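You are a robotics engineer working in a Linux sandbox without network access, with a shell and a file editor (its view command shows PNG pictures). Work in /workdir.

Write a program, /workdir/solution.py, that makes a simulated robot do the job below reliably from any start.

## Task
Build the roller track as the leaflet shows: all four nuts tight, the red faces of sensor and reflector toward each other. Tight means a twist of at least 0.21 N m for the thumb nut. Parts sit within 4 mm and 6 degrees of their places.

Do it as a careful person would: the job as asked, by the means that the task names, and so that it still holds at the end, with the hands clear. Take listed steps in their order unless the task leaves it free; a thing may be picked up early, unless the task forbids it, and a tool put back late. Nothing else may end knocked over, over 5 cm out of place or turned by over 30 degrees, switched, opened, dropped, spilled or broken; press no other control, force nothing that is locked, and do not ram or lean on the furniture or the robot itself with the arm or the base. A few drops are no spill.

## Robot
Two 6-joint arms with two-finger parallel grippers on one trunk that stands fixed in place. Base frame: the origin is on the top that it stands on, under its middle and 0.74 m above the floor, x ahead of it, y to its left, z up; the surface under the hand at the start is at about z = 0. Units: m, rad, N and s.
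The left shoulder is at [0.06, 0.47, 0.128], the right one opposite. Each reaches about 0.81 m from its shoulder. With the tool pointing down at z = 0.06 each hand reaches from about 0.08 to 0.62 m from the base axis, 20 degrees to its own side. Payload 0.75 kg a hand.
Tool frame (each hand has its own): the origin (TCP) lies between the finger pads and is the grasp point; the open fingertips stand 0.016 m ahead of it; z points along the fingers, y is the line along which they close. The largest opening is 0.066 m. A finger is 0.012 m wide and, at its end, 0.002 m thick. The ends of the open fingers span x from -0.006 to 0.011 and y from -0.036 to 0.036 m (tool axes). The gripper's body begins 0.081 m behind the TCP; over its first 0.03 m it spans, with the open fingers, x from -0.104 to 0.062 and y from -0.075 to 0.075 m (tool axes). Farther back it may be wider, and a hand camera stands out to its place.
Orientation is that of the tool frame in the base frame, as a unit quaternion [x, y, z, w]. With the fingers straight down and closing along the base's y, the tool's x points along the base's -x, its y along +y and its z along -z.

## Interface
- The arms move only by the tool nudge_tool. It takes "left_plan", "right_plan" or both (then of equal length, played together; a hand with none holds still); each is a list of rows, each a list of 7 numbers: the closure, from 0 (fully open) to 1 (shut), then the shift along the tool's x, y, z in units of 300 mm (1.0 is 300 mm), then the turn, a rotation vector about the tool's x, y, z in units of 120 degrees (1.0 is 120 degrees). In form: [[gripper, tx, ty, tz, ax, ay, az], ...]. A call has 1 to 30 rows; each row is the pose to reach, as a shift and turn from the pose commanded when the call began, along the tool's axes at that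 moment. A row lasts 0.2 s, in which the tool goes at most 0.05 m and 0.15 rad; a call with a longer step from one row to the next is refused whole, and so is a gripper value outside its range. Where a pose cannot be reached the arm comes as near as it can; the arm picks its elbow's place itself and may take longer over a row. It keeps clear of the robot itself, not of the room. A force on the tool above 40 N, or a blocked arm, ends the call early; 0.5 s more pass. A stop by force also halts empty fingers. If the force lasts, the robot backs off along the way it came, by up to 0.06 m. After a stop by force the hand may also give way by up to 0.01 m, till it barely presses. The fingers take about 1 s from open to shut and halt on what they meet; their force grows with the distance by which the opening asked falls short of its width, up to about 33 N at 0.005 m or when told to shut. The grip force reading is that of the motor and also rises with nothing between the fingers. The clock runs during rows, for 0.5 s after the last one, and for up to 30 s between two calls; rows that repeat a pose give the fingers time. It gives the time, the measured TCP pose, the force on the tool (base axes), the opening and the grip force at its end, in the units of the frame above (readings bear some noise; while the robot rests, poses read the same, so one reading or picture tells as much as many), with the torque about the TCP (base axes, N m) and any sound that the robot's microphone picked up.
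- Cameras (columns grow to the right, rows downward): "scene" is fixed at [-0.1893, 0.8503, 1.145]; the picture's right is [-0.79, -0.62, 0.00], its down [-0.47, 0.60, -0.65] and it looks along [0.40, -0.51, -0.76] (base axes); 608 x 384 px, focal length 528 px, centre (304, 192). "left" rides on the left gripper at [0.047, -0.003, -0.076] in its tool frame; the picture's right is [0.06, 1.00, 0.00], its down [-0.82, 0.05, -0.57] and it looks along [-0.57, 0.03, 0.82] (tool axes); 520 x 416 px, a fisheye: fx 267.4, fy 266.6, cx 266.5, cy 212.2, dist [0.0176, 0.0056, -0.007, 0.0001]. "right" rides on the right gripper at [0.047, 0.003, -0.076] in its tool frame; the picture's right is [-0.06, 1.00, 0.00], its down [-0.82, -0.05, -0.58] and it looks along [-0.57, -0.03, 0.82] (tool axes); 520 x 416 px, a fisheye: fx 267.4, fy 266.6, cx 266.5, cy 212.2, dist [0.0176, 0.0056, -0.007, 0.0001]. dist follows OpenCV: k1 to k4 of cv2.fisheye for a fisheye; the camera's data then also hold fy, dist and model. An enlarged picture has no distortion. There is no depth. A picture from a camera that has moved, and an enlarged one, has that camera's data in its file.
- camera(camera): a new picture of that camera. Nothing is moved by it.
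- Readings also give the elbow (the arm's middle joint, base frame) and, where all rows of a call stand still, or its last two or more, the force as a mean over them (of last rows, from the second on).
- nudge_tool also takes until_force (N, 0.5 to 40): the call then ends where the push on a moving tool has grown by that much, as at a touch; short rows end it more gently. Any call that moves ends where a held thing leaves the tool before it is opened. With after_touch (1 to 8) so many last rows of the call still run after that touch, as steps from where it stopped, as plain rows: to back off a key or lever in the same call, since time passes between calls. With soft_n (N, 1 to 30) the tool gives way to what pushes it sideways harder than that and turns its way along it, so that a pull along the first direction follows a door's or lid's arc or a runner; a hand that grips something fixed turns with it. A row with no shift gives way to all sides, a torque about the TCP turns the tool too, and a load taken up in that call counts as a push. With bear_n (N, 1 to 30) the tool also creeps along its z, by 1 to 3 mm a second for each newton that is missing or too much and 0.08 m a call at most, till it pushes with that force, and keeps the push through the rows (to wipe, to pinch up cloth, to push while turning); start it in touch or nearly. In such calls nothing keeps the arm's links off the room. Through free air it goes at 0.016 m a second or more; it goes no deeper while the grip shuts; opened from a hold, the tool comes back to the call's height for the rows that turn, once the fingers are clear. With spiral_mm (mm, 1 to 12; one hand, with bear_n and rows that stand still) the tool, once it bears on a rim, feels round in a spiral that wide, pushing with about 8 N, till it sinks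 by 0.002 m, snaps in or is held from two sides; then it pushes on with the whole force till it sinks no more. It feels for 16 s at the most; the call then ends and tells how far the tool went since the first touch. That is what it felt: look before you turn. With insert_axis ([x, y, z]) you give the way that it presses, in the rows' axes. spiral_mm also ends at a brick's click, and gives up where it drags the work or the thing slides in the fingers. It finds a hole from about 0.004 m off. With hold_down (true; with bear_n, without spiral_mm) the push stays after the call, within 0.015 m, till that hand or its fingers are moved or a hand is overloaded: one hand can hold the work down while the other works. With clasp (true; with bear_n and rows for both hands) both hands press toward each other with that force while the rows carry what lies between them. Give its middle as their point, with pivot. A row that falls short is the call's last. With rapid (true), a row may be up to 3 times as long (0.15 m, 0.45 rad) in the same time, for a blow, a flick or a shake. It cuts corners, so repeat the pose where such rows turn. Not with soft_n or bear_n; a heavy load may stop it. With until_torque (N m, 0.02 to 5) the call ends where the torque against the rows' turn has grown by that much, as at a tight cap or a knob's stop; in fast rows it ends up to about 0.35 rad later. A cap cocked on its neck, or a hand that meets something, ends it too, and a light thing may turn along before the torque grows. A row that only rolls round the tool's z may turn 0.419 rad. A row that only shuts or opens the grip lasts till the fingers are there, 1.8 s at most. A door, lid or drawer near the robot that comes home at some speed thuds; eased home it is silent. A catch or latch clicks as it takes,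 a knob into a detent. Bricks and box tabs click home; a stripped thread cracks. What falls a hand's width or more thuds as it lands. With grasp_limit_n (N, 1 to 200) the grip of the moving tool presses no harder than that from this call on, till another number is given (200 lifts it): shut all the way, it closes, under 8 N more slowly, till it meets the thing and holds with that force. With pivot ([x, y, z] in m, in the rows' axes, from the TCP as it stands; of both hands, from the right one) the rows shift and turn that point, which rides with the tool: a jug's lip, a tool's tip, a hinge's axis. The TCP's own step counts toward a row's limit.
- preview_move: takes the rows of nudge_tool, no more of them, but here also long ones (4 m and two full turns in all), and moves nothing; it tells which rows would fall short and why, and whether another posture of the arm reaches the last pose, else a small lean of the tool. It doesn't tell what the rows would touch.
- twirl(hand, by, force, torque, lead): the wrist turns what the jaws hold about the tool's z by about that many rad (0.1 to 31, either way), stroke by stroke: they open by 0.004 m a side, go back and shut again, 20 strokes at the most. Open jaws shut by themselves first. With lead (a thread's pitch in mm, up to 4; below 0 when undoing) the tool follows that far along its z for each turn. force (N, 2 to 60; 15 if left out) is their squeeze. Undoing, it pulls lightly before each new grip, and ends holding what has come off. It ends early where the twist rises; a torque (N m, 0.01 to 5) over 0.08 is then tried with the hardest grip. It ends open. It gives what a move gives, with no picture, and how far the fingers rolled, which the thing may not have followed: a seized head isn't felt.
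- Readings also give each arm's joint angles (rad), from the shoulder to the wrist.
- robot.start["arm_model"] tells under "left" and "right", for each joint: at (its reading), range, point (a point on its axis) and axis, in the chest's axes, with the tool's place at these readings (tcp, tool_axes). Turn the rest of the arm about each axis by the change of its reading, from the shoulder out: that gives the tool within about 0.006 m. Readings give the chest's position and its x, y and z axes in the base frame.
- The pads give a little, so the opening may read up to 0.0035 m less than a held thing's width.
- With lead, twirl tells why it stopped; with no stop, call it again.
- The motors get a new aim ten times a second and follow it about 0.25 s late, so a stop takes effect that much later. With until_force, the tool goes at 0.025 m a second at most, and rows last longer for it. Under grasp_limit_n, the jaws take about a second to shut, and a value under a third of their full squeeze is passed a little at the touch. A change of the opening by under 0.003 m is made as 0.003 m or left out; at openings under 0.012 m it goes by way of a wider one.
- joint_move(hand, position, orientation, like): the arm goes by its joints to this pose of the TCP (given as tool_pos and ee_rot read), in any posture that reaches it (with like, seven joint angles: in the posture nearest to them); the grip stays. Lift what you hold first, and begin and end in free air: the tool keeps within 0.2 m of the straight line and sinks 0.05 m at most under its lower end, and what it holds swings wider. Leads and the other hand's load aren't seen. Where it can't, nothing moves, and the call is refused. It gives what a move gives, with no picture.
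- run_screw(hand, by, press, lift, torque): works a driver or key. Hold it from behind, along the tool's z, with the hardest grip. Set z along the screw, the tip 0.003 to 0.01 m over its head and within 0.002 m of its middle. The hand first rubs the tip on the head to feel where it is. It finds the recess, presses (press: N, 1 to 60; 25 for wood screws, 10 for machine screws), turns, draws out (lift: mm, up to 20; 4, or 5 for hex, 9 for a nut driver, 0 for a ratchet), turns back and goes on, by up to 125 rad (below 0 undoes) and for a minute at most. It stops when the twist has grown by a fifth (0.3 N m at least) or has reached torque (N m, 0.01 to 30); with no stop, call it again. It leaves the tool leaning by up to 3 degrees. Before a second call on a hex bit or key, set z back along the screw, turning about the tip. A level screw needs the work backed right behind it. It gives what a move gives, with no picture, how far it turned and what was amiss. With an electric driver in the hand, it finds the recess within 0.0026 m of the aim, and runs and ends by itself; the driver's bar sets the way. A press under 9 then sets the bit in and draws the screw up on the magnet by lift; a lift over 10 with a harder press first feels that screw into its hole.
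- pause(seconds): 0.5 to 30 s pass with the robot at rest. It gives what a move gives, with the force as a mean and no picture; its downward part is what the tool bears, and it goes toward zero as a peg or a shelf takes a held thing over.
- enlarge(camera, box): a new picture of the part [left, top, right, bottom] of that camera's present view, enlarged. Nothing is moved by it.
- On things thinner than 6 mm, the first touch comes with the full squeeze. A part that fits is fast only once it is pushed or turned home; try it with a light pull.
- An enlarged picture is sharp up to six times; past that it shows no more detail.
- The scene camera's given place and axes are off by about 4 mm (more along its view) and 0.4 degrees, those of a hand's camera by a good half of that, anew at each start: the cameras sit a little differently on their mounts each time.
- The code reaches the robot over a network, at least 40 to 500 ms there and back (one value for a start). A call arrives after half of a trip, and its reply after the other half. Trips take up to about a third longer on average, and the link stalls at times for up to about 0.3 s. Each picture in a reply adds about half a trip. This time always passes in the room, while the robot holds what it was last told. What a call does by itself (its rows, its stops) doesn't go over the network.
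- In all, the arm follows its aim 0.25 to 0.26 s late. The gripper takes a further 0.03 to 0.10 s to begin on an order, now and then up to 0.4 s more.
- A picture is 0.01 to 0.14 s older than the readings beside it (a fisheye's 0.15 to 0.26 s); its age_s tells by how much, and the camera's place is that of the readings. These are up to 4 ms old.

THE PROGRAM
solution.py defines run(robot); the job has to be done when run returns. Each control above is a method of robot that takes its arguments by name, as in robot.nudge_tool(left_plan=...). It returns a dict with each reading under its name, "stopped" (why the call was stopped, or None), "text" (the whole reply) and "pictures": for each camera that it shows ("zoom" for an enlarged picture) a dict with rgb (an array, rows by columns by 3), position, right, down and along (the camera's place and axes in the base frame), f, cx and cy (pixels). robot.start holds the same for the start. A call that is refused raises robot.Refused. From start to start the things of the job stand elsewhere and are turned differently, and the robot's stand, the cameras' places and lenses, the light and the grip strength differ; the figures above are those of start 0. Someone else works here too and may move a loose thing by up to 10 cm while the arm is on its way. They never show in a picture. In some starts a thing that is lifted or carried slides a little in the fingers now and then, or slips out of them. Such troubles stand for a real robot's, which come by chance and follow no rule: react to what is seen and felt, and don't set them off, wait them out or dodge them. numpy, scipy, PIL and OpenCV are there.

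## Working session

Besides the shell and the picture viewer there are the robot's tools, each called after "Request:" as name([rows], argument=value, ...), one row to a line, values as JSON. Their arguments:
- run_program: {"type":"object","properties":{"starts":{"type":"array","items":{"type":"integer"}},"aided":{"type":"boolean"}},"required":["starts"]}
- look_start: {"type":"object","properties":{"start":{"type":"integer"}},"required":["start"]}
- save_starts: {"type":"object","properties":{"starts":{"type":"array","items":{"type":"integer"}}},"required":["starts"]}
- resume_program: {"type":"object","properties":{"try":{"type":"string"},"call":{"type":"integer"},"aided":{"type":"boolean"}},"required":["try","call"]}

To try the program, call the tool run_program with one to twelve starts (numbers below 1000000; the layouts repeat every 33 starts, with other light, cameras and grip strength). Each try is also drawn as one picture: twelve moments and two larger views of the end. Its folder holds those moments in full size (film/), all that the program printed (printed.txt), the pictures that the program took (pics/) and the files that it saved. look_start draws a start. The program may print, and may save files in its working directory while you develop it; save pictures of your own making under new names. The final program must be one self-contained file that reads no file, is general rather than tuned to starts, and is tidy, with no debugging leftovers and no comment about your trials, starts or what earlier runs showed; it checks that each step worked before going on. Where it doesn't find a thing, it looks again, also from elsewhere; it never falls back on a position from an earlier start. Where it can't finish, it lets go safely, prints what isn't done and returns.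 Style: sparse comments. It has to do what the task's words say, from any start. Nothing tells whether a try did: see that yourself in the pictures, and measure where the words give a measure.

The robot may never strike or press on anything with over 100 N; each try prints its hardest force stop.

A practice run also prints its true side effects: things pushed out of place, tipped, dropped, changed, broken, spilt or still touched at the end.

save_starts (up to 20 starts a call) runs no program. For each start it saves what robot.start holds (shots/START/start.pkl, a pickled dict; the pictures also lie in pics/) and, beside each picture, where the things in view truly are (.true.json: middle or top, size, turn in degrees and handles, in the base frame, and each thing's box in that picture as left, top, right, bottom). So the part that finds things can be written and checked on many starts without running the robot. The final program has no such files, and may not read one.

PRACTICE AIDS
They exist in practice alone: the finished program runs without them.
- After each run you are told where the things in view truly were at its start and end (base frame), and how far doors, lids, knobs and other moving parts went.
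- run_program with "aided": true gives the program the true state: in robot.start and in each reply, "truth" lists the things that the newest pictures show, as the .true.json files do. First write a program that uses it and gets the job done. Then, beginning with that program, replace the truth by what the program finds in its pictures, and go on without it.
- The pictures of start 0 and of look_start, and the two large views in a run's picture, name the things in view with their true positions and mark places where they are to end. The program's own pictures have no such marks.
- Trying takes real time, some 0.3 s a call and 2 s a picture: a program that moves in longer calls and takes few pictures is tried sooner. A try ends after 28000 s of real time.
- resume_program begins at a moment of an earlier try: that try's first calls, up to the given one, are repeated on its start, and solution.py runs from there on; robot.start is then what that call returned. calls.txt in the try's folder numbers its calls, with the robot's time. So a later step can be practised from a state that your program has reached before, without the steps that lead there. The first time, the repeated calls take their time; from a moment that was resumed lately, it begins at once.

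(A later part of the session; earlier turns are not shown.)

```bash
cd /workdir && cat src/f_plan.py
```

```text
# ----------------------------------------------------------------- planning

CRUISE = 0.11
NUT_WIDTH, NUT_OPENING, STROKE = 0.031, 0.043, 2.8
NUT_RUN, NUT_TURN = 0.007, 35.2  # how far a nut sinks and turns from the start of the thread to the strip
CAMERA, SIGHT = np.array([0.047, 0, -0.076]), np.array([-0.57, 0, 0.82])
PIN_TOP = 0.026
PINS = [(x, y) for x in (0.168, 0.188) for y in (0.088, -0.088)] + [(0.207, 0.035), (0.207, -0.035)]
# Heights of the fingertips over a part's underside, the best first, and places along the part.
HOLDS = {"rail": ((0.012, 0.021, 0.03), (0, 0.024, 0.048)), "strip": ((0.005,), (0, 0.024, 0.048, 0.072)),
         "roller": ((0.006,), (0, 0.03, 0.045)), "brake roller": ((0.006,), (0, 0.03, 0.045)), "nut": ((0.005, 0.0085), (0,)),
         "end stop": ((0.03, 0.042, 0.052), (0, 0.02, 0.032)), "sensor": ((0.04, 0.052, 0.062), (0,)), "reflector": ((0.04, 0.052, 0.062), (0,))}


def hover(x, y, z, yaw=0.0, tilt=0.0):
    return planar(x, y, z, yaw) @ rot_y(PI - tilt)


def finger_section(h):
    """The corners of the section of a shut finger, h behind its tip, in the tool frame."""
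    x0, x1 = (np.interp(h, (0, 0.02, 0.04, 0.06), x) for x in ((-0.001, -0.011, -0.022, -0.03), (0.009, 0.0125, 0.017, 0.028)))
    return np.array([(x0, 0.082 * h, TIP[2] - h), (x1, min(0.0012 + 0.45 * h, 0.027), TIP[2] - h)])


HAND_BOXES = np.array([((-0.036, -0.076, -0.105), (0.03, 0.076, -0.077)), ((0.04, -0.011, -0.105), (0.063, 0.011, -0.072)),
                       ((-0.104, -0.03, -0.145), (-0.04, 0.03, -0.095))])
BODY = np.concatenate([lattice(*box, 0.026) for box in HAND_BOXES])
FINGER = np.unique(np.concatenate([lattice(*finger_section(h), (0.006 + 0.1 * h) * np.array([1, 9, 1]))
                                   for h in (0, 0.006, 0.012, 0.02, 0.028, 0.037, 0.047, 0.058, 0.072)]), axis=0)


def joints(arm, q):
    """Where shoulder, elbow and wrist are, and the tool's pose."""
    q = q + arm.offsets
    T = forward(arm.side, q)
    elbow = apply(pose(shoulder(arm.side)) @ rot_z(-arm.side * q[0]) @ rot_y(q[1]), [CRANK, 0, UPPER])
    return shoulder(arm.side), elbow, apply(T, [0, 0, -HAND]), T


def beam(a, b, radius):
    x = unit(b - a)
    y = unit(np.cross(x, [0.01, 0.02, 1]))
    return pose(a, np.c_[x, y, np.cross(x, y)]), -np.full(3, radius), np.array([norm(b - a) + radius, radius, radius])


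def arm_boxes(arm, q, opening):
    root, elbow, wrist, T = joints(arm, q)
    boxes = [beam(root, elbow, 0.05), beam(elbow, wrist, 0.045), (T, np.array([-0.045, -0.045, -HAND]), np.array([0.045, 0.045, -0.1]))]
    boxes += [(T, low, high) for low, high in HAND_BOXES]
    for a, b in itertools.pairwise((0, 0.015, 0.03, 0.045, 0.095)):
        corners = np.r_[finger_section(a), finger_section(b)] + [0, opening / 2, 0]
        boxes += [(T, side.min(0), side.max(0)) for side in (corners, corners * [1, -1, 1])]
    return boxes


class Space:
    """The room that one arm has among the things of the cell."""

    def __init__(self, cell, arm, other=None, without=None):
        self.cell, self.arm = cell, arm
        big = np.full(3, 2.0)
        ground = np.clip(without.T[2, 3], -0.006, 0) if without else 0  # far from the plate, the part tells the bench's level best
        self.boxes = cell.furniture() + [(shift(z=ground - 2), -big, big), (shift(y=cell.side - 2.03), -big, big), (shift(cell.wall + 2), -big, big)]
        self.boxes += [post(cell.plate, x, y, 0.004, STUD_TOP) for x, y in STUDS] + [post(cell.plate, x, y, 0.003, PIN_TOP) for x, y in PINS]
        self.boxes += [post(np.eye(4), 0, 0, 0.025, 1.5), post(np.eye(4), 0, 0, 0.05, 0.04)]
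        self.boxes += cell.boxes(without) + (arm_boxes(other, other.q, other.opening) if other else [])
        self.bases = [post(np.eye(4), *shoulder(side)[:2], 0.06, 0.18) for side in (1, -1)]

    def gap(self, points, radii, boxes):
        """The least distance of balls from the boxes and from the clutter."""
        middle = points.mean(0)
        near = distances(middle[None], boxes)[:, 0] < norm(points - middle).max() + 0.08
        gaps = distances(points, [box for box, keep in zip(boxes, near) if keep] or boxes[:1]).min(0)
        cells = np.clip(np.round((points[:, :2] - self.cell.grid.low) / self.cell.grid.cell).astype(int), 0, np.array(self.cell.room.shape) - 1)
        room = self.cell.room[cells[:, 0], cells[:, 1]]
        return (np.minimum(gaps, np.maximum(room, points[:, 2] - np.interp(room, (-0.025, -0.012), (0.095, 0.062)))) - radii).min()

    def clearance(self, q, opening, load=None):
        """How far the arm, with the points of its load, keeps from everything."""
        root, elbow, wrist, T = joints(self.arm, q)
        finger = FINGER + [0, opening / 2, 0]
        groups = [(finger, 0.0), (finger * [1, -1, 1], 0.0), (BODY, 0.004)] + ([] if load is None else [(load, 0.0)])
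        points = apply(T, np.concatenate([group for group, _ in groups]))
        radii = np.concatenate([np.full(len(group), radius) for group, radius in groups])
        links = np.r_[np.linspace(root, elbow, 7)[3:], np.linspace(elbow, wrist, 9)[1:], np.linspace(wrist, apply(T, [0, 0, -0.13]), 3)[1:]]
        return min(self.gap(points, radii, self.boxes + self.bases), self.gap(links, 0.05, self.boxes))

    def free(self, q0, q1, opening, load, margin):
        a, b = forward(self.arm.side, q0), forward(self.arm.side, q1)
        n = int(max(norm(a[:3, 3] - b[:3, 3]) / 0.025, np.abs(q1 - q0).max() / 0.1)) + 2
        return all(self.clearance(q0 + (q1 - q0) * t, opening, load) > margin for t in sorted(np.arange(1, n) / n, key=lambda t: abs(t - 0.5)))

    def route(self, q0, q1, opening, load=None):
        """Joint targets that lead from q0 to q1 through free air, or None."""
        margin = min(0.012, self.clearance(q0, opening, load) - 0.002, self.clearance(q1, opening, load) - 0.002)
        if self.free(q0, q1, opening, load, margin):
            return [q1]
        rng = np.random.default_rng(0)
        vias = []
        for i in range(400):
            t, width = np.clip(rng.uniform(-0.2, 1.2), 0, 1), 0.1 + i / 400
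            q = q0 + (q1 - q0) * t + rng.normal(size=6) * width * [0.4, 0.4, 0.4, 0.2, 0.4, 1.5] + np.array([0, -0.3, 0, 0, 0, 0]) * width
            if np.all(q > Q_LOW + 0.05) and np.all(q < Q_HIGH - 0.05) and self.clearance(q, opening, load) > 0.02:
                vias.append(q)
        first, second = [], []
        for q in sorted(vias, key=lambda q: norm(q - q0) + norm(q - q1))[:200]:
            legs = self.free(q0, q, opening, load, margin), self.free(q, q1, opening, load, margin)
            if all(legs):
                return [q, q1]
            first, second = first + [q] * legs[0], second + [q] * legs[1]
        for a, b in itertools.product(first[:12], second[:12]):
            if self.free(a, b, opening, load, margin):
                return [a, b, q1]
        return None

    def stroke(self, T, grip):
        """How far the hand can turn a nut that stands at T clockwise, with room to open its fingers."""
        last = None
        for turn in np.arange(0, STROKE + 0.1, 0.2):
            q = self.arm.solve(T @ rot_z(-turn) @ grip, 0.06)
            if q is None or (last is not None and np.abs(q - last).max() > 0.5) or self.clearance(q, NUT_OPENING) < 0.007:
                return turn - 0.2
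            last = q
        return STROKE

    def strokes(self, T):
        """The best way to run down the nut that stands at T: merit, its pose at the start of a stroke, grip, stroke, way there."""
        best = None
        for tilt in np.radians([0, 7, -7, 14, -14, 22, -22, 30, -30, 40]):
            grip = shift(z=0.006) @ rot_y(PI - tilt) @ shift(*-TIP)
            for yaw in np.arange(0, 2 * PI, 0.2):
                if best is None or best[0] < STROKE - 4 * abs(tilt):
                    stroke = self.stroke(T @ rot_z(yaw), grip)
                    better = stroke > 0.5 and (best is None or stroke - 4 * abs(tilt) > best[0])
                    way = better and self.access(T @ rot_z(yaw) @ grip, 0.02, 0.045, NUT_OPENING)
                    if way:
                        best = stroke - 4 * abs(tilt), T @ rot_z(yaw), grip, stroke, Reach(T @ rot_z(yaw) @ grip, 0.026, way[0], NUT_OPENING, 0)
        return best

    def access(self, T, rise, lift, opening, load=None):
        """The way from T straight up by rise and on up by lift in all: its top pose and its cost, or None."""
        arm = self.arm
        ends = [arm.solve(shift(z=z) @ T, 0.04) for z in (0, rise)]
        if any(q is None for q in ends):
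            return None
        least = 1.0
        for z in np.linspace(0, rise, int(rise / 0.02) + 2):
            q = arm.solve(shift(z=z) @ T)
            least = min(least, -1 if q is None else self.clearance(q, opening))
            if least < 0.0015:
                return None
        inward = unit((shoulder(arm.side) - T[:3, 3]) * [1, 1, 0])
        for pull in (0, 0.015, 0.03, 0.06, -0.03):
            top = pose(inward * pull + UP * max(lift, rise)) @ T
            way = [arm.solve(blend(shift(z=rise) @ T, top, t), 0.03) for t in (1, 0.66, 0.33)]
            if all(q is not None and self.clearance(q, opening, load if pull else None) > 0.002 for q in way):
                if self.clearance(way[0], MAX_OPENING, load) > 0.004:
                    stretch = ramp(min(q[2] for q in ends), 1.3, 0.8)
                    limit = ramp(min(np.minimum(q - Q_LOW, Q_HIGH - q)[3:].min() for q in ends), 0.3, 0.0)
                    return top, 1.5 * stretch ** 2 + limit + 2 * ramp(least, 0.004, 0.0015) + 10 * abs(pull)
        return None


class Grip:
    """A way to hold a part: the tool's pose in the part's frame. It may tilt along the pads and lean a little across them."""

    def __init__(self, part, height, along, turn, tilt, lean):
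        across = part.kind != "nut" and abs(np.sin(turn)) > 0.5
        self.width = NUT_WIDTH if part.kind == "nut" else part.size[0 if across else 1]
        self.height, self.along = height, along
        self.T = rot_z(turn) @ shift(along, 0, height) @ rot_x(lean) @ rot_y(PI - tilt) @ shift(*-TIP)
        self.load = apply(inv(self.T), part.points)
        self.cost = (tilt / 0.45) ** 2 + 25 * abs(lean) + (0 if part.lie else (2 if part.kind == "nut" else 0.7) * HOLDS[part.kind][0].index(height) + across)
        if part.round:
            caps = unit(apply(inv(self.T), [(-ROLLER_BODY, 0, 0.028), (ROLLER_BODY, 0, 0.028)]) - CAMERA)
            self.cost += (along / 0.05) ** 2 + 1.5 * ((caps @ SIGHT)[caps[:, 0].argmax()] < np.cos(0.72))
        else:
            self.cost += (along / (0.035 if part.kind == "strip" else 0.024)) ** 2

    def holds(self, opening):
        return -0.0055 < opening - self.width < 0.0035


@functools.cache
def grips(kind, lie=0):
    heights, places = HOLDS[kind]
    count = {"nut": 6, "sensor": 4, "reflector": 4}.get(kind, 2)
    turns = np.arange(count) * 2 * PI / count
    if lie:
        heights, places, turns = (0.005,), (0.02,) if kind in HOUSINGS else (0.026, 0.036), turns[1::2] if kind in HOUSINGS else turns
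    choices = (heights, sorted({*places, *np.negative(places)}), turns,
               np.radians([0, 8, -8, 16, -16, 25, -25, 35, -35, 45, 54, 62]), (0.0,) if "roller" in kind or kind == "nut" else (0.0, 0.07, -0.07))
    part = Part(kind, np.eye(4), lie)
    found = [Grip(part, *choice) for choice in itertools.product(*choices)]
    return sorted((grip for grip in found if grip.cost < 8.5), key=lambda grip: grip.cost)


class Reach:
    """How an arm gets at a part in a given pose: tool pose, straight rise, pose to travel from, finger opening, cost."""

    def __init__(self, T, rise, top, opening, cost):
        self.T, self.rise, self.top, self.opening, self.cost = T, rise, top, opening, cost


def reach(space, part, T, grip, rise=None, leans=(0.0,)):
    """The best way to come at the part lying at T with that grip. The hand may lean aside by one of the leans."""
    rise = part.size[2] - grip.height + 0.012 if rise is None else rise
    pivot = ROLLER_RADIUS if part.round else grip.height
    best = None
    for lean in leans:
        axis = grip.T[:3, 1]
        tool = T @ shift(z=pivot) @ exp6(np.r_[0, 0, 0, lean * np.cross(axis, UP)]) @ shift(z=-pivot) @ grip.T
        for margin in (0.006, 0.004):
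            extra = (lean / 0.12) ** 2 * (0.3 if part.round else 1) + 300 * (0.006 - margin)
            if best is None or extra < best.cost:
                slant = max(0, abs(lean) - 0.08) * (part.size[2] - grip.height) * (not part.round)
                opening = min(grip.width + 2 * (margin + slant), MAX_OPENING)
                way = space.access(tool, rise, CRUISE - apply(T, part.points)[:, 2].min(), opening, grip.load)
                if way and (best is None or way[1] + extra < best.cost):
                    best = Reach(tool, rise, way[0], opening, way[1] + extra)
    return best


class Seat:
    """The place of a part on the plate. Below the level mouth it is caught by studs, pins or slots."""

    def __init__(self, kind, T, mouth, name):
        self.kind, self.T, self.mouth, self.name = kind, T, mouth, name
        self.part = None
        self.turned = 0.0
        self.snug = self.done = False

    def poses(self):
        """The poses of the part that fill the seat equally well."""
        count = {"sensor": 1, "reflector": 1, "nut": 12}.get(self.kind, 2)
        return [self.T @ rot_z(2 * PI * i / count) for i in range(count)]


RAIL_TOP = PLATE_TOP + SIZES["rail"][2]
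STRIP_TOP = RAIL_TOP + SIZES["strip"][2]
AXLE = 0.042


def seats():
    """The leaflet's steps in their order, in the plate's frame."""
    sides = (("far", 0.088), ("near", -0.088))
    found = [Seat("rail", shift(0, y, PLATE_TOP), STUD_TOP, name + " rail") for name, y in sides]
    found += [Seat("brake roller" if i == 3 else "roller", planar(x, 0, AXLE - ROLLER_RADIUS, PI / 2), RAIL_TOP, "roller %d" % (i + 1))
              for i, x in enumerate(SLOTS)]
    found += [Seat("strip", shift(0, y, RAIL_TOP), STUD_TOP, name + " strip") for name, y in sides]
    found += [Seat("nut", shift(x, y, STRIP_TOP), STUD_TOP, "nut %d" % (i + 1)) for i, (x, y) in enumerate(STUDS)]
    return found + [Seat("end stop", planar(0.207, 0, PLATE_TOP, PI / 2), PIN_TOP, "end stop"),
                    Seat("sensor", planar(0.178, 0.088, PLATE_TOP, PI), PIN_TOP, "sensor"),
                    Seat("reflector", shift(0.178, -0.088, PLATE_TOP), PIN_TOP, "reflector")]


class Move:
    """One carry: the arm takes the part with the grip and sets it down at T, which is its seat or a spot on the bench."""

    def __init__(self, arm, part, grip, take, T, put, cost, seat=None):
        self.arm, self.part, self.grip, self.take, self.T, self.put, self.cost, self.seat = arm, part, grip, take, T, put, cost, seat
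        self.origin = part.T


LEANS = (0.0, 0.1, -0.1, 0.2, -0.2)


class Planner:
    def __init__(self, cell, arms, seats):
        self.cell, self.arms, self.seats = cell, arms, seats

    def takes(self, part, arms, cell=None):
        """Yields (arm, grip, reach) for the ways in which the arms can take the part, the best grips first."""
        spaces = {arm: Space(cell or self.cell, arm, without=part) for arm in arms if norm(part.middle - shoulder(arm.side)) < 0.82}
        for grip, arm in itertools.product(grips(part.kind, part.lie), spaces):
            way = reach(spaces[arm], part, part.T, grip, leans=LEANS + (0.35, -0.35) * part.round)
            if way:
                way.cost += part.tried.count((arm, grip))
                yield arm, grip, way

    def seating(self, arm, part, grip, seat):
        """The best pose in the seat for that grip, and the way to it."""
        if part.kind == "strip" and np.abs(SLOTS - grip.along).min() < ROLLER_RADIUS:  # a finger would drag a roller along
            return None
        space = Space(self.cell, arm, without=part)
        options = []
        for early in (0,) if part.kind == "nut" else (0, 0.005, 0.012, 0.02, 0.03):
            for T in seat.poses() if not options and (early == 0 or early < 0.55 * (seat.mouth - seat.T[2, 3])) else []:
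                T = shift(z=early) @ self.cell.plate @ T
                way = reach(space, part, T, grip, seat.mouth + 0.007 - T[2, 3], LEANS if part.round else (0.0,))
                stroke = space.stroke(shift(z=NUT_RUN) @ T, grip.T) if way and part.kind == "nut" else STROKE
                if way and stroke > 0.7:
                    way.cost += (1 + 50 * early) * (early > 0) + 2 * ramp(stroke, 2.4, 0.6)
                    options.append((way.T @ inv(grip.T), way))
        return min(options, key=lambda option: option[1].cost, default=None)

    def direct(self, part, seat):
        best = None
        for arm, grip, take in self.takes(part, self.arms):
            if best and grip.cost > best.cost:
                break
            option = self.seating(arm, part, grip, seat)
            if option and (best is None or grip.cost + take.cost + option[1].cost < best.cost):
                best = Move(arm, part, grip, take, *option, grip.cost + take.cost + option[1].cost, seat)
        return best

    def spots(self, part, near, without):
        """Free places on the bench for a part, nearest to the point near first."""
        cell = self.cell
        boxes = Space(cell, self.arms[0], without=without).boxes
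        boxes = [box for box in boxes if apply(box[0], box[2])[2] > 0.001]
        taken = cell.footprint(boxes, 0.0) | (cell.room < 0)
        room = cv2.distanceTransform(np.uint8(~taken), cv2.DIST_L2, 5) * cell.grid.cell
        outline = lattice(part.low * [1, 1, 0], part.high * [1, 1, 0], 0.02)[:, :2]
        places = cell.grid.xy[3::7, 3::7].reshape(-1, 2)
        found = []
        for yaw in np.arange(0, PI if part.kind != "nut" else 0.1, PI / 6):
            cells = np.round((places[:, None] + outline @ rot_z(yaw)[:2, :2].T - cell.grid.low) / cell.grid.cell).astype(int)
            cells = np.clip(cells, 0, np.array(room.shape) - 1)
            gap = room[cells[..., 0], cells[..., 1]].min(1)
            cost = norm(places - near) * 10 + 2 * ramp(gap, 0.045, 0.015)
            found += [(c, planar(*p, 0, yaw)) for c, p in zip(cost[gap > 0.015], places[gap > 0.015])]
        return [T for _, T in sorted(found, key=lambda f: f[0])]

    def aside(self, part, seat):
        """A carry to a spot on the bench from which the part can be brought into its seat."""
        goal = self.cell.plate @ seat.T
        takes = {arm: list(itertools.islice(self.takes(part, [arm]), 8)) for arm in self.arms}
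        ends = {}
        for arm in self.arms:
            options = ((grip, self.seating(arm, part, grip, seat)) for grip in grips(part.kind) if norm(goal[:3, 3] - shoulder(arm.side)) < 0.82)
            ends[arm] = [(grip, option[1].cost) for grip, option in itertools.islice((o for o in options if o[1]), 12)]
        best = None
        for first, second in itertools.product(self.arms, repeat=2):
            if not takes[first] or not ends[second]:
                continue
            floor = min(grip.cost + way.cost for _, grip, way in takes[first]) + min(grip.cost + cost for grip, cost in ends[second])
            near = np.array([0.17, 0.0]) if first is not second else (shoulder(first.side)[:2] + part.T[:2, 3] + goal[:2, 3]) / 3
            spaces = Space(self.cell, first, without=part), Space(self.cell.before(seat, self.seats), second, without=part)
            for spot in self.spots(part, near, part)[:60]:
                if best and best.cost < floor + 0.6:
                    break
                for T in (spot, spot @ rot_z(PI)) if part.kind in HOUSINGS else (spot,):
                    onward = next((grip.cost + cost + way.cost for grip, cost in sorted(ends[second], key=lambda e: e[0].cost + e[1])[:6]
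                                   for way in [reach(spaces[1], part, T, grip)] if way), None)
                    for _, grip, take in takes[first] if onward is not None else []:
                        cost = grip.cost + take.cost + onward
                        put = reach(spaces[0], part, T, grip) if best is None or cost < best.cost else None
                        if put and (best is None or cost + put.cost < best.cost):
                            best = Move(first, part, grip, take, T, put, cost + put.cost)
        return best

    def clearing(self):
        """A carry that clears away a part which lies on the plate, or which the growing track would shut in."""
        frame = [(self.cell.plate, PLATE_LOW + [0.004, 0.004, 0], PLATE_HIGH + [-0.004, -0.004, 0.1])]
        for part in self.cell.parts:
            gap = distances(apply(part.T, part.points), frame).min()
            if not part.fitted and not part.lie and gap < 0.12:
                seats = [seat for seat in self.seats if seat.kind == part.kind and not seat.part]
                later = gap > 0 and next(self.takes(part, self.arms, self.cell.before(seats[-1], self.seats)), None)
                move = not (later and later[1].cost + later[2].cost < 6) and self.aside(part, seats[0])
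                if move and (not later or gap < 0 or norm((move.T - part.T)[:2, 3]) > 0.05):
                    return move
        return None

    def handover(self, part):
        """Two carries that stand a toppled part up: one hand holds it out aslant, the other takes it and sets it down."""
        upright = Part(part.kind, np.eye(4))
        takes = sorted(itertools.islice(self.takes(part, self.arms), 24), key=lambda take: take[1].cost + take[2].cost)
        spots = self.spots(upright, np.array([0.17, 0.0]), part)[:80]
        for (giver, grip, take), x, yaw in itertools.product(takes, (0.27, 0.2), (0, 0.4, -0.4)):
            taker = self.arms[giver is self.arms[0]]
            T = planar(x, 0, 0.21, yaw + PI * (giver.side > 0)) @ rot_x(PI / 4)
            if any(q is None or Space(self.cell, giver, without=part).clearance(q, grip.width, grip.load) < 0.02
                   for q in (giver.solve(T @ grip.T @ shift(z=-back), 0.15) for back in (0.06, 0))):
                continue
            space = Space(self.cell, taker, without=part)
            space.boxes += arm_boxes(giver, giver.solve(T @ grip.T), grip.width + 0.005)
            for hold in grips(part.kind):
                tool = T @ part.upright @ hold.T
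                if all(q is not None and space.clearance(q, hold.width + 0.016) > 0.009
                       for q in (taker.solve(tool @ shift(z=-back), 0.15) for back in (0, 0.02, 0.045, 0.08))):
                    ground = Space(self.cell, taker, without=part)
                    for spot in (spot @ rot_z(a) for spot in spots for a in (0, PI)):
                        put = reach(ground, upright, spot, hold)
                        if put and put.cost < 1:
                            upright.T = spot
                            return Move(giver, part, grip, take, T, None, 0), Move(taker, upright, hold, put, spot, put, 0)
        return None

    def next_move(self, parts, seat, detour=2.5):
        """The best carry that brings one of the parts into the seat or toward it."""
        moves = [move for part in parts for move in [self.direct(part, seat)] if move]
        if min((move.cost for move in moves), default=99) > detour:
            for part in parts:
                move = self.aside(part, seat)
                if move:
                    move.cost += detour
                    moves.append(move)
        return min(moves, key=lambda move: move.cost, default=None)
```

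```bash
cd /workdir && cat src/d_parts.py src/e_find.py
```

```text
# ---------------------------------------------------------------- the parts
# A part's frame lies in the middle of its underside, x along its length; a red face looks along +y.

SIZES = {"rail": (0.28, 0.018, 0.04), "strip": (0.28, 0.018, 0.016), "roller": (0.188, 0.028, 0.028),
         "brake roller": (0.188, 0.028, 0.028), "nut": (0.032, 0.032, 0.018), "end stop": (0.1, 0.02, 0.062),
         "sensor": (0.034, 0.022, 0.075), "reflector": (0.034, 0.022, 0.075)}
SLOTS = np.arange(-2, 3) * 0.048
ROLLER_RADIUS, ROLLER_BODY, ROLLER_CAP = 0.014, 0.0765, 0.003
HOLES = {"rail": (0.125, 0.005), "strip": (0.125, 0.005), "end stop": (0.035, 0.00375), "sensor": (0.01, 0.00375), "reflector": (0.01, 0.00375)}
HOUSINGS = ("sensor", "reflector")
TIP = np.array([0.004, 0.0, 0.016])
# A part stands upright, or lies toppled on its broad or its narrow side; what was its top then points along +y.
LIES = (np.eye(4), rot_x(-PI / 2), rot_x(-PI / 2) @ rot_z(PI / 2))


def lies(kind):
    return range(3 if kind in HOUSINGS else 2 if kind in HOLES else 1)


class Part:
    def __init__(self, kind, T, lie=0):
        self.kind, self.T, self.lie = kind, T, lie
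        self.size = np.abs(LIES[lie][:3, :3] @ SIZES[kind])
        self.low, self.high = self.size * [-0.5, -0.5, 0], self.size * [0.5, 0.5, 1]
        self.upright = shift(z=self.size[2] / 2) @ LIES[lie] @ shift(z=-SIZES[kind][2] / 2)
        self.round = "roller" in kind
        self.fitted = self.refound = False
        self.faced = kind == "strip" if lie else kind not in HOUSINGS
        self.belief = 1.0
        self.tried = []
        self.points = np.concatenate([lattice(low, high, 0.014) for _, low, high in self.boxes()])

    @property
    def middle(self):
        return apply(self.T, self.size * [0, 0, 0.5])

    def boxes(self, T=None):
        T = self.T if T is None else T
        if self.round:
            return [(T, np.array([-ROLLER_BODY, -0.014, 0]), np.array([ROLLER_BODY, 0.014, 0.024])),
                    (T, np.array([-0.094, -0.004, 0.01]), np.array([0.094, 0.004, 0.018]))]
        return [(T, self.low, self.high)]

    def overlaps(self, other):
        return distances(apply(self.T, self.points), other.boxes()).min() < -0.004 or norm(self.middle - other.middle) < 0.015

    def evidence(self, fit):
        """How well a fit bears the part out, from 0 to 1. A bright roller shows most clearly at its two caps."""
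        if self.kind != "roller":
            return fit.score
        caps = [fit.agree[np.abs(fit.points[:, 0] - s * (ROLLER_BODY - ROLLER_CAP)) < 1e-5] for s in (1, -1)]
        caps = [cap.sum() / (len(cap) + 2) for cap in caps if len(cap) > 3] or [fit.score / 2]
        return 0.3 * fit.score + 0.45 * min(caps) + 0.25 * max(caps)

    def edges(self, eye):
        edges = Edges()
        if self.round:
            roller_edges(edges, eye, "orange" if self.kind == "brake roller" else "dark")
        elif self.kind == "nut":
            nut_edges(edges, eye)
        elif self.kind == "rail" and not self.lie:
            rail_edges(edges, eye)
        elif self.kind in ("rail", "strip"):
            edges.box(eye, self.low, self.high, "yellow" if self.kind == "strip" else "any")
        else:
            near = norm(eye - self.size * [0, 0, 0.5]) < 0.2
            paint = {"end stop": "red", "sensor": "any" if near else "blue", "reflector": "any"}[self.kind]
            edges.box(eye, self.low + [0.0003, 0.0003, 0], self.high - 0.0003, paint, step=0.003, rounding=0.0018)
            for a, b, outward in facing_sides(eye, self.high - 0.0008):
                edges.line(a, b, outward - UP, "any" if near else "light")
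            if near and self.kind in HOUSINGS and not self.lie:
                housing_edges(edges, eye, self.kind, self.faced)
        if self.lie:
            toppled_edges(edges, eye, self)
        elif self.kind in ("rail", "strip"):
            for x in (-0.125, 0.125):
                edges.hole(np.array([x, 0, self.size[2]]), 0.005)
        return edges


def toppled_edges(edges, eye, part):
    """What tells the top of a toppled part from its underside: holes, slots and the seam."""
    x, y, z = part.high
    apart, radius = HOLES[part.kind]
    for side in (-1, 1) if part.kind in ("rail", "strip") else (-1,):
        for s in (-1, 1):
            centre = apply(part.upright, [s * apart, 0, 0]) * [1, -side, 1]
            if unit(eye - centre)[1] * side > 0.3:
                edges.hole(centre, radius, axis=[0, 1, 0])
    if part.kind not in ("rail", "strip"):
        edges.line((0.002 - x, 0.018 - y, z - 0.0003), (x - 0.002, 0.018 - y, z - 0.0003), (0, 1, 0), "seam", step=0.002)
    for slot in SLOTS if part.kind == "rail" else ():
        corners = np.array([(0.0045, y - 0.002, z), (0.0045, y - 0.014, z), (-0.0045, y - 0.014, z), (-0.0045, y - 0.002, z)]) + [slot, 0, 0]
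        for a, b in zip(corners, corners[1:]):
            edges.line(a, b, np.cross(b - a, UP), "any", step=0.002)


def facing_sides(eye, corner):
    """The level edges round a box at the height of its corner that face the eye, with their outward directions."""
    corners = np.array([(-1, -1, 1), (1, -1, 1), (1, 1, 1), (-1, 1, 1)]) * corner
    sides = [(a, b, np.cross(unit(b - a), UP)) for a, b in zip(corners, np.roll(corners, -1, 0))]
    return [(a, b, outward) for a, b, outward in sides if unit(eye - a) @ outward > 0.1]


def housing_edges(edges, eye, kind, faced):
    """The seam above the foot of a sensor or reflector, and its red marks."""
    for a, b, _ in facing_sides(eye, np.array([0.0167, 0.0107, 0.018])):
        edges.line(0.9 * a + 0.1 * b, 0.1 * a + 0.9 * b, -UP, "seam", step=0.002)
    if faced and kind == "sensor" and eye[2] > 0.09:
        edges.polygon([(-0.0035, 0.0035), (0.0035, 0.0035), (0.0035, 0.0105), (-0.0035, 0.0105)], 0.0757, "warm", step=0.0015)
    if faced and kind == "reflector" and eye[1] > 0.025:
        corners = np.array([(-0.014, 0.012, 0.0325), (0.014, 0.012, 0.0325), (0.014, 0.012, 0.0725), (-0.014, 0.012, 0.0725)])
        for a, b in zip(corners, np.roll(corners, -1, 0)):
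            edges.line(a, b, np.cross(b - a, [0, -1, 0]), "warm", step=0.003)


def roller_edges(edges, eye, paint):
    centre, x = np.array([0, 0, ROLLER_RADIUS]), np.array([1.0, 0, 0])
    body = ROLLER_BODY - ROLLER_CAP
    edges.rod(eye, centre - body * x, centre + body * x, ROLLER_RADIUS, "any" if paint == "dark" and norm(eye) < 0.2 else paint,
              step=0.012 if paint == "dark" and norm(eye) > 0.2 else 0.005)
    facing = np.arctan2(eye[2] - centre[2], eye[1]) + np.linspace(-0.6, 0.6, 9)
    outward = np.c_[0 * facing, np.cos(facing), np.sin(facing)]
    for s in (1, -1):
        edges.add(centre + ROLLER_RADIUS * outward + s * body * x, np.cross(x, outward), s * x, "light" if paint == "dark" else paint)
        hidden_length = max(0.0, 0.011 * (ROLLER_BODY - s * eye[0]) / norm(eye[1:] - centre[1:]))
        if hidden_length < 0.011:
            shine = centre + 0.003 * outward[4]
            edges.rod(eye, shine + s * (ROLLER_BODY + hidden_length + 0.002) * x, shine + s * 0.0925 * x, 0.0016, "light", step=0.0025)
            edges.add(centre + s * 0.0937 * x + 0.0034 * outward[3:6], np.cross(x, outward[3:6]), s * x, "light")


def nut_edges(edges, eye):
    a = np.arange(48) * PI / 24
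    outline = (0.0146 + 0.0014 * np.cos(6 * a))[:, None] * np.c_[np.cos(a), np.sin(a), 0 * a]
    along = unit(np.roll(outline, -1, 0) - np.roll(outline, 1, 0))
    outward = np.cross(along, UP)
    sight = unit(eye - outline)
    near, radial = (sight * outward).sum(1) > 0, (sight * unit(outline)).sum(1) > 0
    outline[:, 2] = np.where(near, 0.0005, 0.0168)
    clear = near == radial
    edges.add(outline[clear], along[clear], outward[clear], "dark")
    edges.hole(np.array([0, 0, 0.018]), 0.004, 12)


def rail_edges(edges, eye):
    cuts = np.r_[-0.1398, np.add.outer(SLOTS, [-0.0067, 0.0067]).ravel(), 0.1398].reshape(-1, 2)
    for a, b in cuts:
        step = 0.002 if norm(eye - [(a + b) / 2, 0, 0.04]) < 0.09 else 0.004
        edges.polygon([(a, -0.0088), (b, -0.0088), (b, 0.0088), (a, 0.0088)], 0.04, "any", step=step)
    for x in SLOTS[norm(np.c_[SLOTS, 0 * SLOTS, 0 * SLOTS + 0.04] - eye) < 0.16]:
        slope = (eye[0] - x) / (eye[2] - 0.04)
        for s in (1, -1):
            if s * slope < 0.5:
                edges.line((x + 0.0045 * s, -0.008, 0.038), (x + 0.0045 * s, 0.008, 0.038), (s, 0, 0), "any", step=0.003)
            if abs(slope) < 0.45 and abs(eye[1]) < 0.03:
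                ends = np.clip(np.array([-0.004, 0.004]) - 0.012 * slope, -0.004, 0.004) + x
                edges.line((ends[0], 0.0088 * s, 0.026), (ends[1], 0.0088 * s, 0.026), (0, s, 0), "any", step=0.0012)
    if abs(eye[1]) > 0.015:
        s = np.sign(eye[1])
        edges.line((-0.14, 0.009 * s, 0), (0.14, 0.009 * s, 0), (0, s, -1), "any", step=0.008)


# ------------------------------------------------------------ finding parts

# The patches by which a part is spotted from above: colour class, level, half length and half width.
LOOKS = {"strip": [("yellow", 0.016, 0.14, 0.009)], "rail": [("white", 0.04, 0.14, 0.009)],
         "brake roller": [("orange", 0.02, 0.073, 0.014)], "end stop": [("red", 0.062, 0.05, 0.01)],
         "sensor": [("blue", 0.075, 0.017, 0.011)], "reflector": [("white", 0.075, 0.017, 0.011), ("grey", 0.035, 0.017, 0.011)],
         "nut": [("black", 0.014, 0.013, 0.013)],
         "roller": [("steel", 0.037, 0.073, 0.007), ("steel", 0.027, 0.073, 0.007), ("grey", 0.02, 0.075, 0.012)]}
COUNTS = {"strip": 2, "rail": 2, "brake roller": 1, "end stop": 1, "sensor": 1, "reflector": 1, "nut": 4, "roller": 4}
SURE, LIKELY, DOUBTFUL = 0.55, 0.45, 0.25


def looks(kind, lie):
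    if not lie:
        return LOOKS[kind]
    x, y, z = Part(kind, np.eye(4), lie).high
    return [(paint, z, x, y) for paint in {"rail": ("white", "grey"), "reflector": ("white", "grey", "red")}.get(kind, LOOKS[kind][0][:1])]


def patch(length, width, gap=0.003, rim=0.006):
    a, b = length + gap, width + gap
    return [(-length, length, -0.8 * width, 0.8 * width, 1.0), (-length, length, b, b + rim, -0.3), (-length, length, -b - rim, -b, -0.3),
            (a, a + rim, -width, width, -0.25), (-a - rim, -a, -width, width, -0.25)]


def best_views(views, part, count):
    """The views that show a part best: near, whole and from above."""
    points = apply(part.T, part.points)

    def merit(view):
        ray = view.T[:3, 3] - part.middle
        return view.sees(view.project(points)).mean() ** 2 * ramp(ray[2] / norm(ray), 0.2, 0.8) / (norm(ray) + 0.1)
    merits = [merit(view) for view in views]
    return [views[i] for i in np.argsort(merits)[::-1][:count] if merits[i] > 0.25 * max(merits) > 0]


def showing(view, T, points, boxes):
    """How well the points would show in a view like this one if it were taken with the tool at T, from 0 to 1."""
    eye = apply(T @ inv(view.tool), view.T[:3, 3])
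    ray = eye - points
    seen = view.sees(view.project(apply(view.tool @ inv(T), points))) & ~hidden(eye, points, boxes)
    return seen * ramp(ray[:, 2] / norm(ray), 0.4, 0.85) * ramp(norm(ray), 0.55, 0.18)


def resting(part, distance, angle, height=0.0005):
    """The covariance of a part that lies on something, its place known to about distance and angle."""
    if part.round:
        return spread(distance, distance, 0.0015, 1e-4, 0.02, angle)
    propped = 0.002 + 0.2 * norm(part.T[2, :2]) * (part.lie > 0)
    return spread(distance, distance, 0.0015 if part.size[0] > 0.2 or propped > 0.01 else height, propped, propped, angle)


def face(part, views, boxes):
    """Turns a part's frame so that its red face, or the top of a toppled part, looks along +y. False if the views don't tell."""
    sign = slots_shown if part.kind == "rail" else seam_shown if part.lie else red_shown
    evidence = sum(s * sign(part, T, view, boxes) for view in views for s, T in ((1, part.T), (-1, part.T @ rot_z(PI))))
    note("face", part.kind, part.lie, round(evidence, 2))
    if evidence < 0:
        part.T = part.T @ rot_z(PI)
    return abs(evidence) > 0.15


def red_shown(part, T, view, boxes):
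    """How strongly a view speaks for the pose T by the red face."""
    uv = view.project(apply(T, lattice((-0.01, 0.011, 0.02), (0.01, 0.011, 0.068), (0.007, 1, 0.0065))))
    ray = view.T[:3, 3] - part.middle
    weight = ramp(unit(ray) @ T[:3, 1], 0.15, 0.5) * view.sees(uv).mean() ** 2 * ramp(norm(ray), 0.7, 0.3)
    return weight * (ramp(colour("red", view.colours(uv)).mean(), 0.0, 0.12) - 0.25)


def seam_shown(part, T, view, boxes):
    """How strongly a view speaks for the pose T of a toppled box by the dark seam above its foot."""
    x, y, z = part.high
    points = apply(T, [(a, 0.018 - y + b, z) for a in np.linspace(-0.7 * x, 0.7 * x, 18) for b in np.linspace(-0.006, 0.006, 31)])
    uv, ray = view.project(points), view.T[:3, 3] - part.middle
    if not view.sees(uv).all() or hidden(view.T[:3, 3], points, boxes).any():
        return 0.0
    light = tones(view.colours(uv))[2].reshape(3, 6, 31).mean(1)
    dip = np.median((np.minimum(light[:, :-10], light[:, 10:]) - light[:, 5:-5]).max(1))
    return ramp(unit(ray) @ T[:3, 2], 0.4, 0.7) * ramp(norm(ray), 0.45, 0.3) * ramp(dip, 0.008, 0.05)


def slots_shown(part, T, view, boxes):
    """How strongly a view speaks for the pose T of a toppled rail."""
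    return Fit([view], part.edges, T, resting(part, 0.001, 0.01) + wobble(view, T), (4, 2.5), boxes).merit / 30


def distinct(found, others, belief):
    """Those of the parts found that are believed in and overlap no better one, best first."""
    chosen = []
    for part in sorted(found, key=lambda p: -p.belief):
        if part.belief > belief and not any(part.overlaps(other) for other in chosen + others):
            chosen.append(part)
    return chosen


# ----------------------------------------------------------------- the cell

LEAFLET_WIDTH, LEAFLET_DEPTH, LEAFLET_LEAN = 0.42, 0.2, np.radians(20)
CRADLE, NOTCH = np.array([0.115, 0.095]), 0.0205


def distances(points, boxes):
    """The signed distance of each point from each box (pose, low corner, high corner)."""
    T, low, high = (np.array([box[i] for box in boxes]) for i in range(3))
    local = (points[None] - T[:, None, :3, 3]) @ T[:, :3, :3]
    d = np.maximum(low[:, None] - local, local - high[:, None])
    return norm(np.maximum(d, 0)) + np.minimum(d.max(-1), 0)


def post(T, x, y, radius, top):
    return T @ shift(x, y), np.array([-radius, -radius, 0]), np.array([radius, radius, top])


class Cell:
    """What stands on and around the bench."""

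    def __init__(self, plate):
        self.plate = plate
        self.grid = Grid((0.0, plate[1, 3] - 0.8), (0.85, plate[1, 3] + 0.8), 0.003)
        self.floor = np.zeros(self.grid.xy.shape[:2], np.float32)
        self.parts = []
        self.leaflet = self.cradle = None
        self.room = np.ones(self.floor.shape, np.float32)
        self.side, self.wall = plate[1, 3] - 0.62, plate[0, 3] + 0.35

    def find_furniture(self, views):
        grid, (x, y) = self.grid, self.grid.xy.transpose(2, 0, 1)
        self.floor = ramp(grid.share(views, 0.0, "bench")[0], 0.08, 0.35).astype(np.float32)
        flat = np.maximum(self.floor, self.footprint(self.furniture(), 0.004))
        half = LEAFLET_WIDTH / 2
        foot = [(0.003, 0.03, -half, half, -1.0), (0.03, 0.1, -half, half, -0.5), (-0.015, -0.003, -half, half, 0.6),
                (0.0, 0.06, half + 0.003, half + 0.03, 0.2), (0.0, 0.06, -half - 0.03, -half - 0.003, 0.2)]
        yaws = np.radians(np.arange(-12, 12.1, 1.5))
        behind = (np.abs(x - self.plate[0, 3] - 0.2) < 0.1) & (np.abs(y - self.plate[1, 3]) < 0.35)
        for _, *place in grid.peaks([grid.match(flat, foot, a) * behind for a in yaws], yaws, 1, 0.4, (1, 1)):
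            self.leaflet = planar(place[0], place[1], 0, place[2])
        a, b = CRADLE
        frame = [(-a, a, -b, b, -1.0), (-a, a, b, b + 0.015, 0.3), (-a, a, -b - 0.015, -b, 0.3), (a, a + 0.015, -b, b, 0.2), (-a - 0.015, -a, -b, b, 0.2)]
        black = grid.share(views, 0.006, "black")[0]
        yaws = -PI / 2 + np.radians(np.arange(-24, 24.1, 2))
        scores = [grid.match(self.floor, frame, t) * ramp(grid.match(black, frame[:1], t), -0.05, -0.25) for t in yaws]
        for _, *place in grid.peaks(scores, yaws, 1, 0.5, (1, 1)):
            self.cradle = planar(place[0], place[1], 0, place[2])
        self.side = y[0][(self.floor > 0.6).sum(0) > 25].min()
        self.wall = x[:, 0][(self.floor > 0.6).sum(1) > 25].max()

    def footprint(self, boxes, margin):
        """The cells within margin of the boxes, seen from above."""
        mask = np.zeros(self.floor.shape, np.uint8)
        for T, low, high in boxes:
            corners = apply(T, list(itertools.product(*zip(low - margin, high + margin))))
            cv2.fillConvexPoly(mask, cv2.convexHull(np.round((corners[:, :2] - self.grid.low) / self.grid.cell).astype(np.int32)[:, ::-1].copy()), 1)
        return mask > 0

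    def leaflet_boxes(self):
        if self.leaflet is None:
            return []
        half = LEAFLET_WIDTH / 2 + 0.005
        return [(self.leaflet @ rot_y(LEAFLET_LEAN), np.array([-0.003, -half, 0]), np.array([LEAFLET_DEPTH, half, 0.3])),
                (self.leaflet, np.array([-0.003, -half, 0]), np.array([LEAFLET_DEPTH, half, 0.004]))]

    def cradle_boxes(self, rib=0.027):
        if self.cradle is None:
            return []
        a, b = CRADLE
        ribs = [(self.cradle @ shift(y=s * (b - 0.006)), np.array([-a, -0.006, 0]), np.array([a, 0.006, rib])) for s in (1, -1)]
        return [(self.cradle, np.array([-a, -b, 0]), np.array([a, b, 0.006]))] + ribs

    def furniture(self):
        return [(self.plate, PLATE_LOW, PLATE_HIGH)] + self.leaflet_boxes() + self.cradle_boxes()

    def find_clutter(self):
        """Large things that are no part of the job, such as bins, and all that lies off the bench."""
        known = self.footprint(self.furniture() + [box for part in self.parts for box in part.boxes()], 0.014)
        self.floor = np.maximum(self.floor, known & ~self.footprint(self.leaflet_boxes(), 0.014))
        unknown = cv2.morphologyEx(np.uint8((self.floor < 0.5) & ~known), cv2.MORPH_CLOSE, np.ones((4, 4), np.uint8))
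        clutter = cv2.morphologyEx(unknown, cv2.MORPH_OPEN, np.ones((21, 21), np.uint8))
        outside, inside = (cv2.distanceTransform(mask, cv2.DIST_L2, 5) for mask in (1 - clutter, clutter))
        self.room = (outside - inside) * self.grid.cell

    def lay(self, part, T):
        """The pose in which a part lies at the place and yaw of T. A roller or a toppled part may be propped on something low."""
        T = planar(T[0, 3], T[1, 3], 0, yaw_of(T))
        axis = np.eye(3)[part.size[:2].argmax()]
        s = np.linspace(-1, 1, 33) * (part.high @ axis - 0.001)
        supports = [(self.plate, PLATE_LOW, PLATE_HIGH)] + self.cradle_boxes(NOTCH)
        if part.lie:
            supports += [box for box in self.boxes(part) if box[2][2] < 0.03 and box[0][2, 3] < 0.004]
        aside = np.cross(axis, UP)
        inside = np.any([distances(apply(T, np.outer(s, axis) + k * part.high * aside + 0.005 * UP), supports) < 0
                         for k in ((-0.7, 0, 0.7) if part.lie else (0,))], axis=0)
        ground = (inside * np.array([[high[2]] for _, _, high in supports])).max(0)
        if not part.round and not part.lie:
            return T @ shift(z=ground[16])
        radius = ROLLER_RADIUS * part.round
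        slopes = np.linspace(-0.45, 0.45, 181)
        heights = (ground + np.where(np.abs(s) < ROLLER_BODY, radius, radius / 4) - np.outer(slopes, s)).max(1)
        best = np.argmin(heights + 1e-4 * np.abs(slopes))
        return T @ exp6(np.r_[0, 0, heights[best], aside * np.arctan(slopes[best])]) @ shift(z=-radius)

    def boxes(self, without=None):
        return [box for part in self.parts if part is not without for box in part.boxes()]

    def detect(self, kind, lie, views, count, mask):
        """Candidates within the mask for count parts of a kind: patches of the right colour, fitted with the part's edges."""
        found = []
        for paint, level, length, width in looks(kind, lie):
            if len(distinct(found, self.parts, SURE)) >= count:
                break
            yaws = [0.0] if kind == "nut" else np.arange(0, PI, min(0.2, 0.007 / max(length, width)))
            share = self.grid.share(views, level, paint)[0]
            scores = [self.grid.match(share, patch(length, width), yaw) * mask for yaw in yaws]
            for score, x, y, yaw in self.grid.peaks(scores, yaws, count + 7, 0.15, (1.2 * length, max(0.018, width))):
                part = Part(kind, planar(x, y, 0, yaw), lie)
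                sure = distinct(found, self.parts, SURE)
                starts = [part.T] + [part.T @ rot_z(PI)] * (lie > 0)
                if part.round:
                    starts += [part.T @ shift(d) for d in (-0.014, -0.007, 0.007, 0.014)]
                elif kind == "rail":
                    starts += [T @ shift(d) for T in starts for d in (-0.048, -0.032, -0.016, 0.016, 0.032, 0.048)]
                elif length < 0.02:
                    starts += [part.T @ rot_z(a) for a in (-0.35, 0.35)]
                laid = [self.lay(part, T) for T in starts]
                part.T = laid[0]
                starts = laid + starts * int(lie > 0 and part.T[2, 3] > 0)
                near = best_views(views, part, 4)
                if near and len(sure) < count and not any(part.overlaps(other) for other in sure):
                    prior = resting(part, 0.004, min(0.2, 0.004 / max(length, width)))
                    fit = max((Fit(near, part.edges, T, prior, (7, 4, 2.5), self.boxes()) for T in starts), key=part.evidence)
                    part.T, part.belief = fit.T, score ** 0.3 * (part.evidence(fit) * fit.seen / (fit.seen + 3)) ** 0.7
                    part.belief *= 0.92 if lie and kind == "strip" else 1
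                    found.append(part)
        return found

    def open_ground(self):
        """Where a loose part may lie, from 0 to 1."""
        taken = self.footprint(self.boxes(), 0.003)
        flat = np.maximum(self.floor, self.footprint(self.furniture(), 0.0) | taken)
        within = np.minimum(*[norm(self.grid.xy - shoulder(side)[:2]) for side in (1, -1)]) < 0.8
        return (within & ~(taken | self.footprint(self.leaflet_boxes(), 0.0))) * ramp(cv2.blur(flat, (33, 33)), 0.1, 0.55)

    def missing(self, kind):
        return COUNTS[kind] - sum(part.kind == kind for part in self.parts)

    def before(self, seat, seats):
        """The cell as it will be when the seat's turn has come."""
        cell = copy.copy(self)
        cell.parts = self.parts + [Part(other.kind, self.plate @ other.T) for other in seats[:seats.index(seat)] if not other.part]
        return cell


def in_fingers(part, held, view, last):
    """Fits a part that the tool took at the pose held. Gives the fit and whether the part has slid since."""
    tips = held @ shift(*TIP)
    A = np.zeros((6, 6))
    A[:3, :3] = A[3:, 3:] = tips[:3, :3]
    A[:3, 3:] = np.cross(np.eye(3), tips[:3, 3]) @ tips[:3, :3]
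    A[3] *= not part.round
    guess = view.tool @ inv(held)
    firm, loose = (A @ spread(*s) @ A.T + spread(*[1e-5] * 6)
                   for s in ((0.0009, 0.0006, 0.0009, 0.012, 0.03, 0.012), (0.01, 0.0007, 0.015, 0.02, 0.2, 0.06)))
    rng = np.random.default_rng(0)

    def search(covariance, best, count, reaches):
        for _ in range(count):
            start = best.T @ exp6(rng.multivariate_normal(np.zeros(6), covariance[1]))
            best = max(best, Fit([view], part.edges, guess, covariance[0], reaches, start=start), key=lambda fit: fit.merit)
        return best
    steady = max((Fit([view], part.edges, guess, firm, reaches, start=T) for T in (guess, view.tool @ inv(last))
                  for reaches in ((10, 6, 4, 2.5), (4, 2.5))), key=lambda fit: fit.merit)
    steady = search((firm, firm * 0.5), steady, 6, (4, 2.5))
    slid = Fit([view], part.edges, guess, loose, (14, 9, 6, 4, 2.5), start=view.tool @ inv(last))
    if max(steady.score, slid.score) < 0.6:
        slid = search((loose, loose * 0.5), slid, 40, (14, 9, 6, 4, 2.5))
    slid = search((loose, firm), slid, 6, (4, 2.5))
    tips = apply(inv(slid.T) @ view.tool, TIP)
    plausible = slid.score > 0.5 and -0.004 < tips[2] < part.size[2] and np.all(np.abs(tips[:2]) < part.high[:2] + 0.003)
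    return (slid, True) if plausible and slid.merit > steady.merit + 0.08 * steady.seen + 2 else (steady, False)
```

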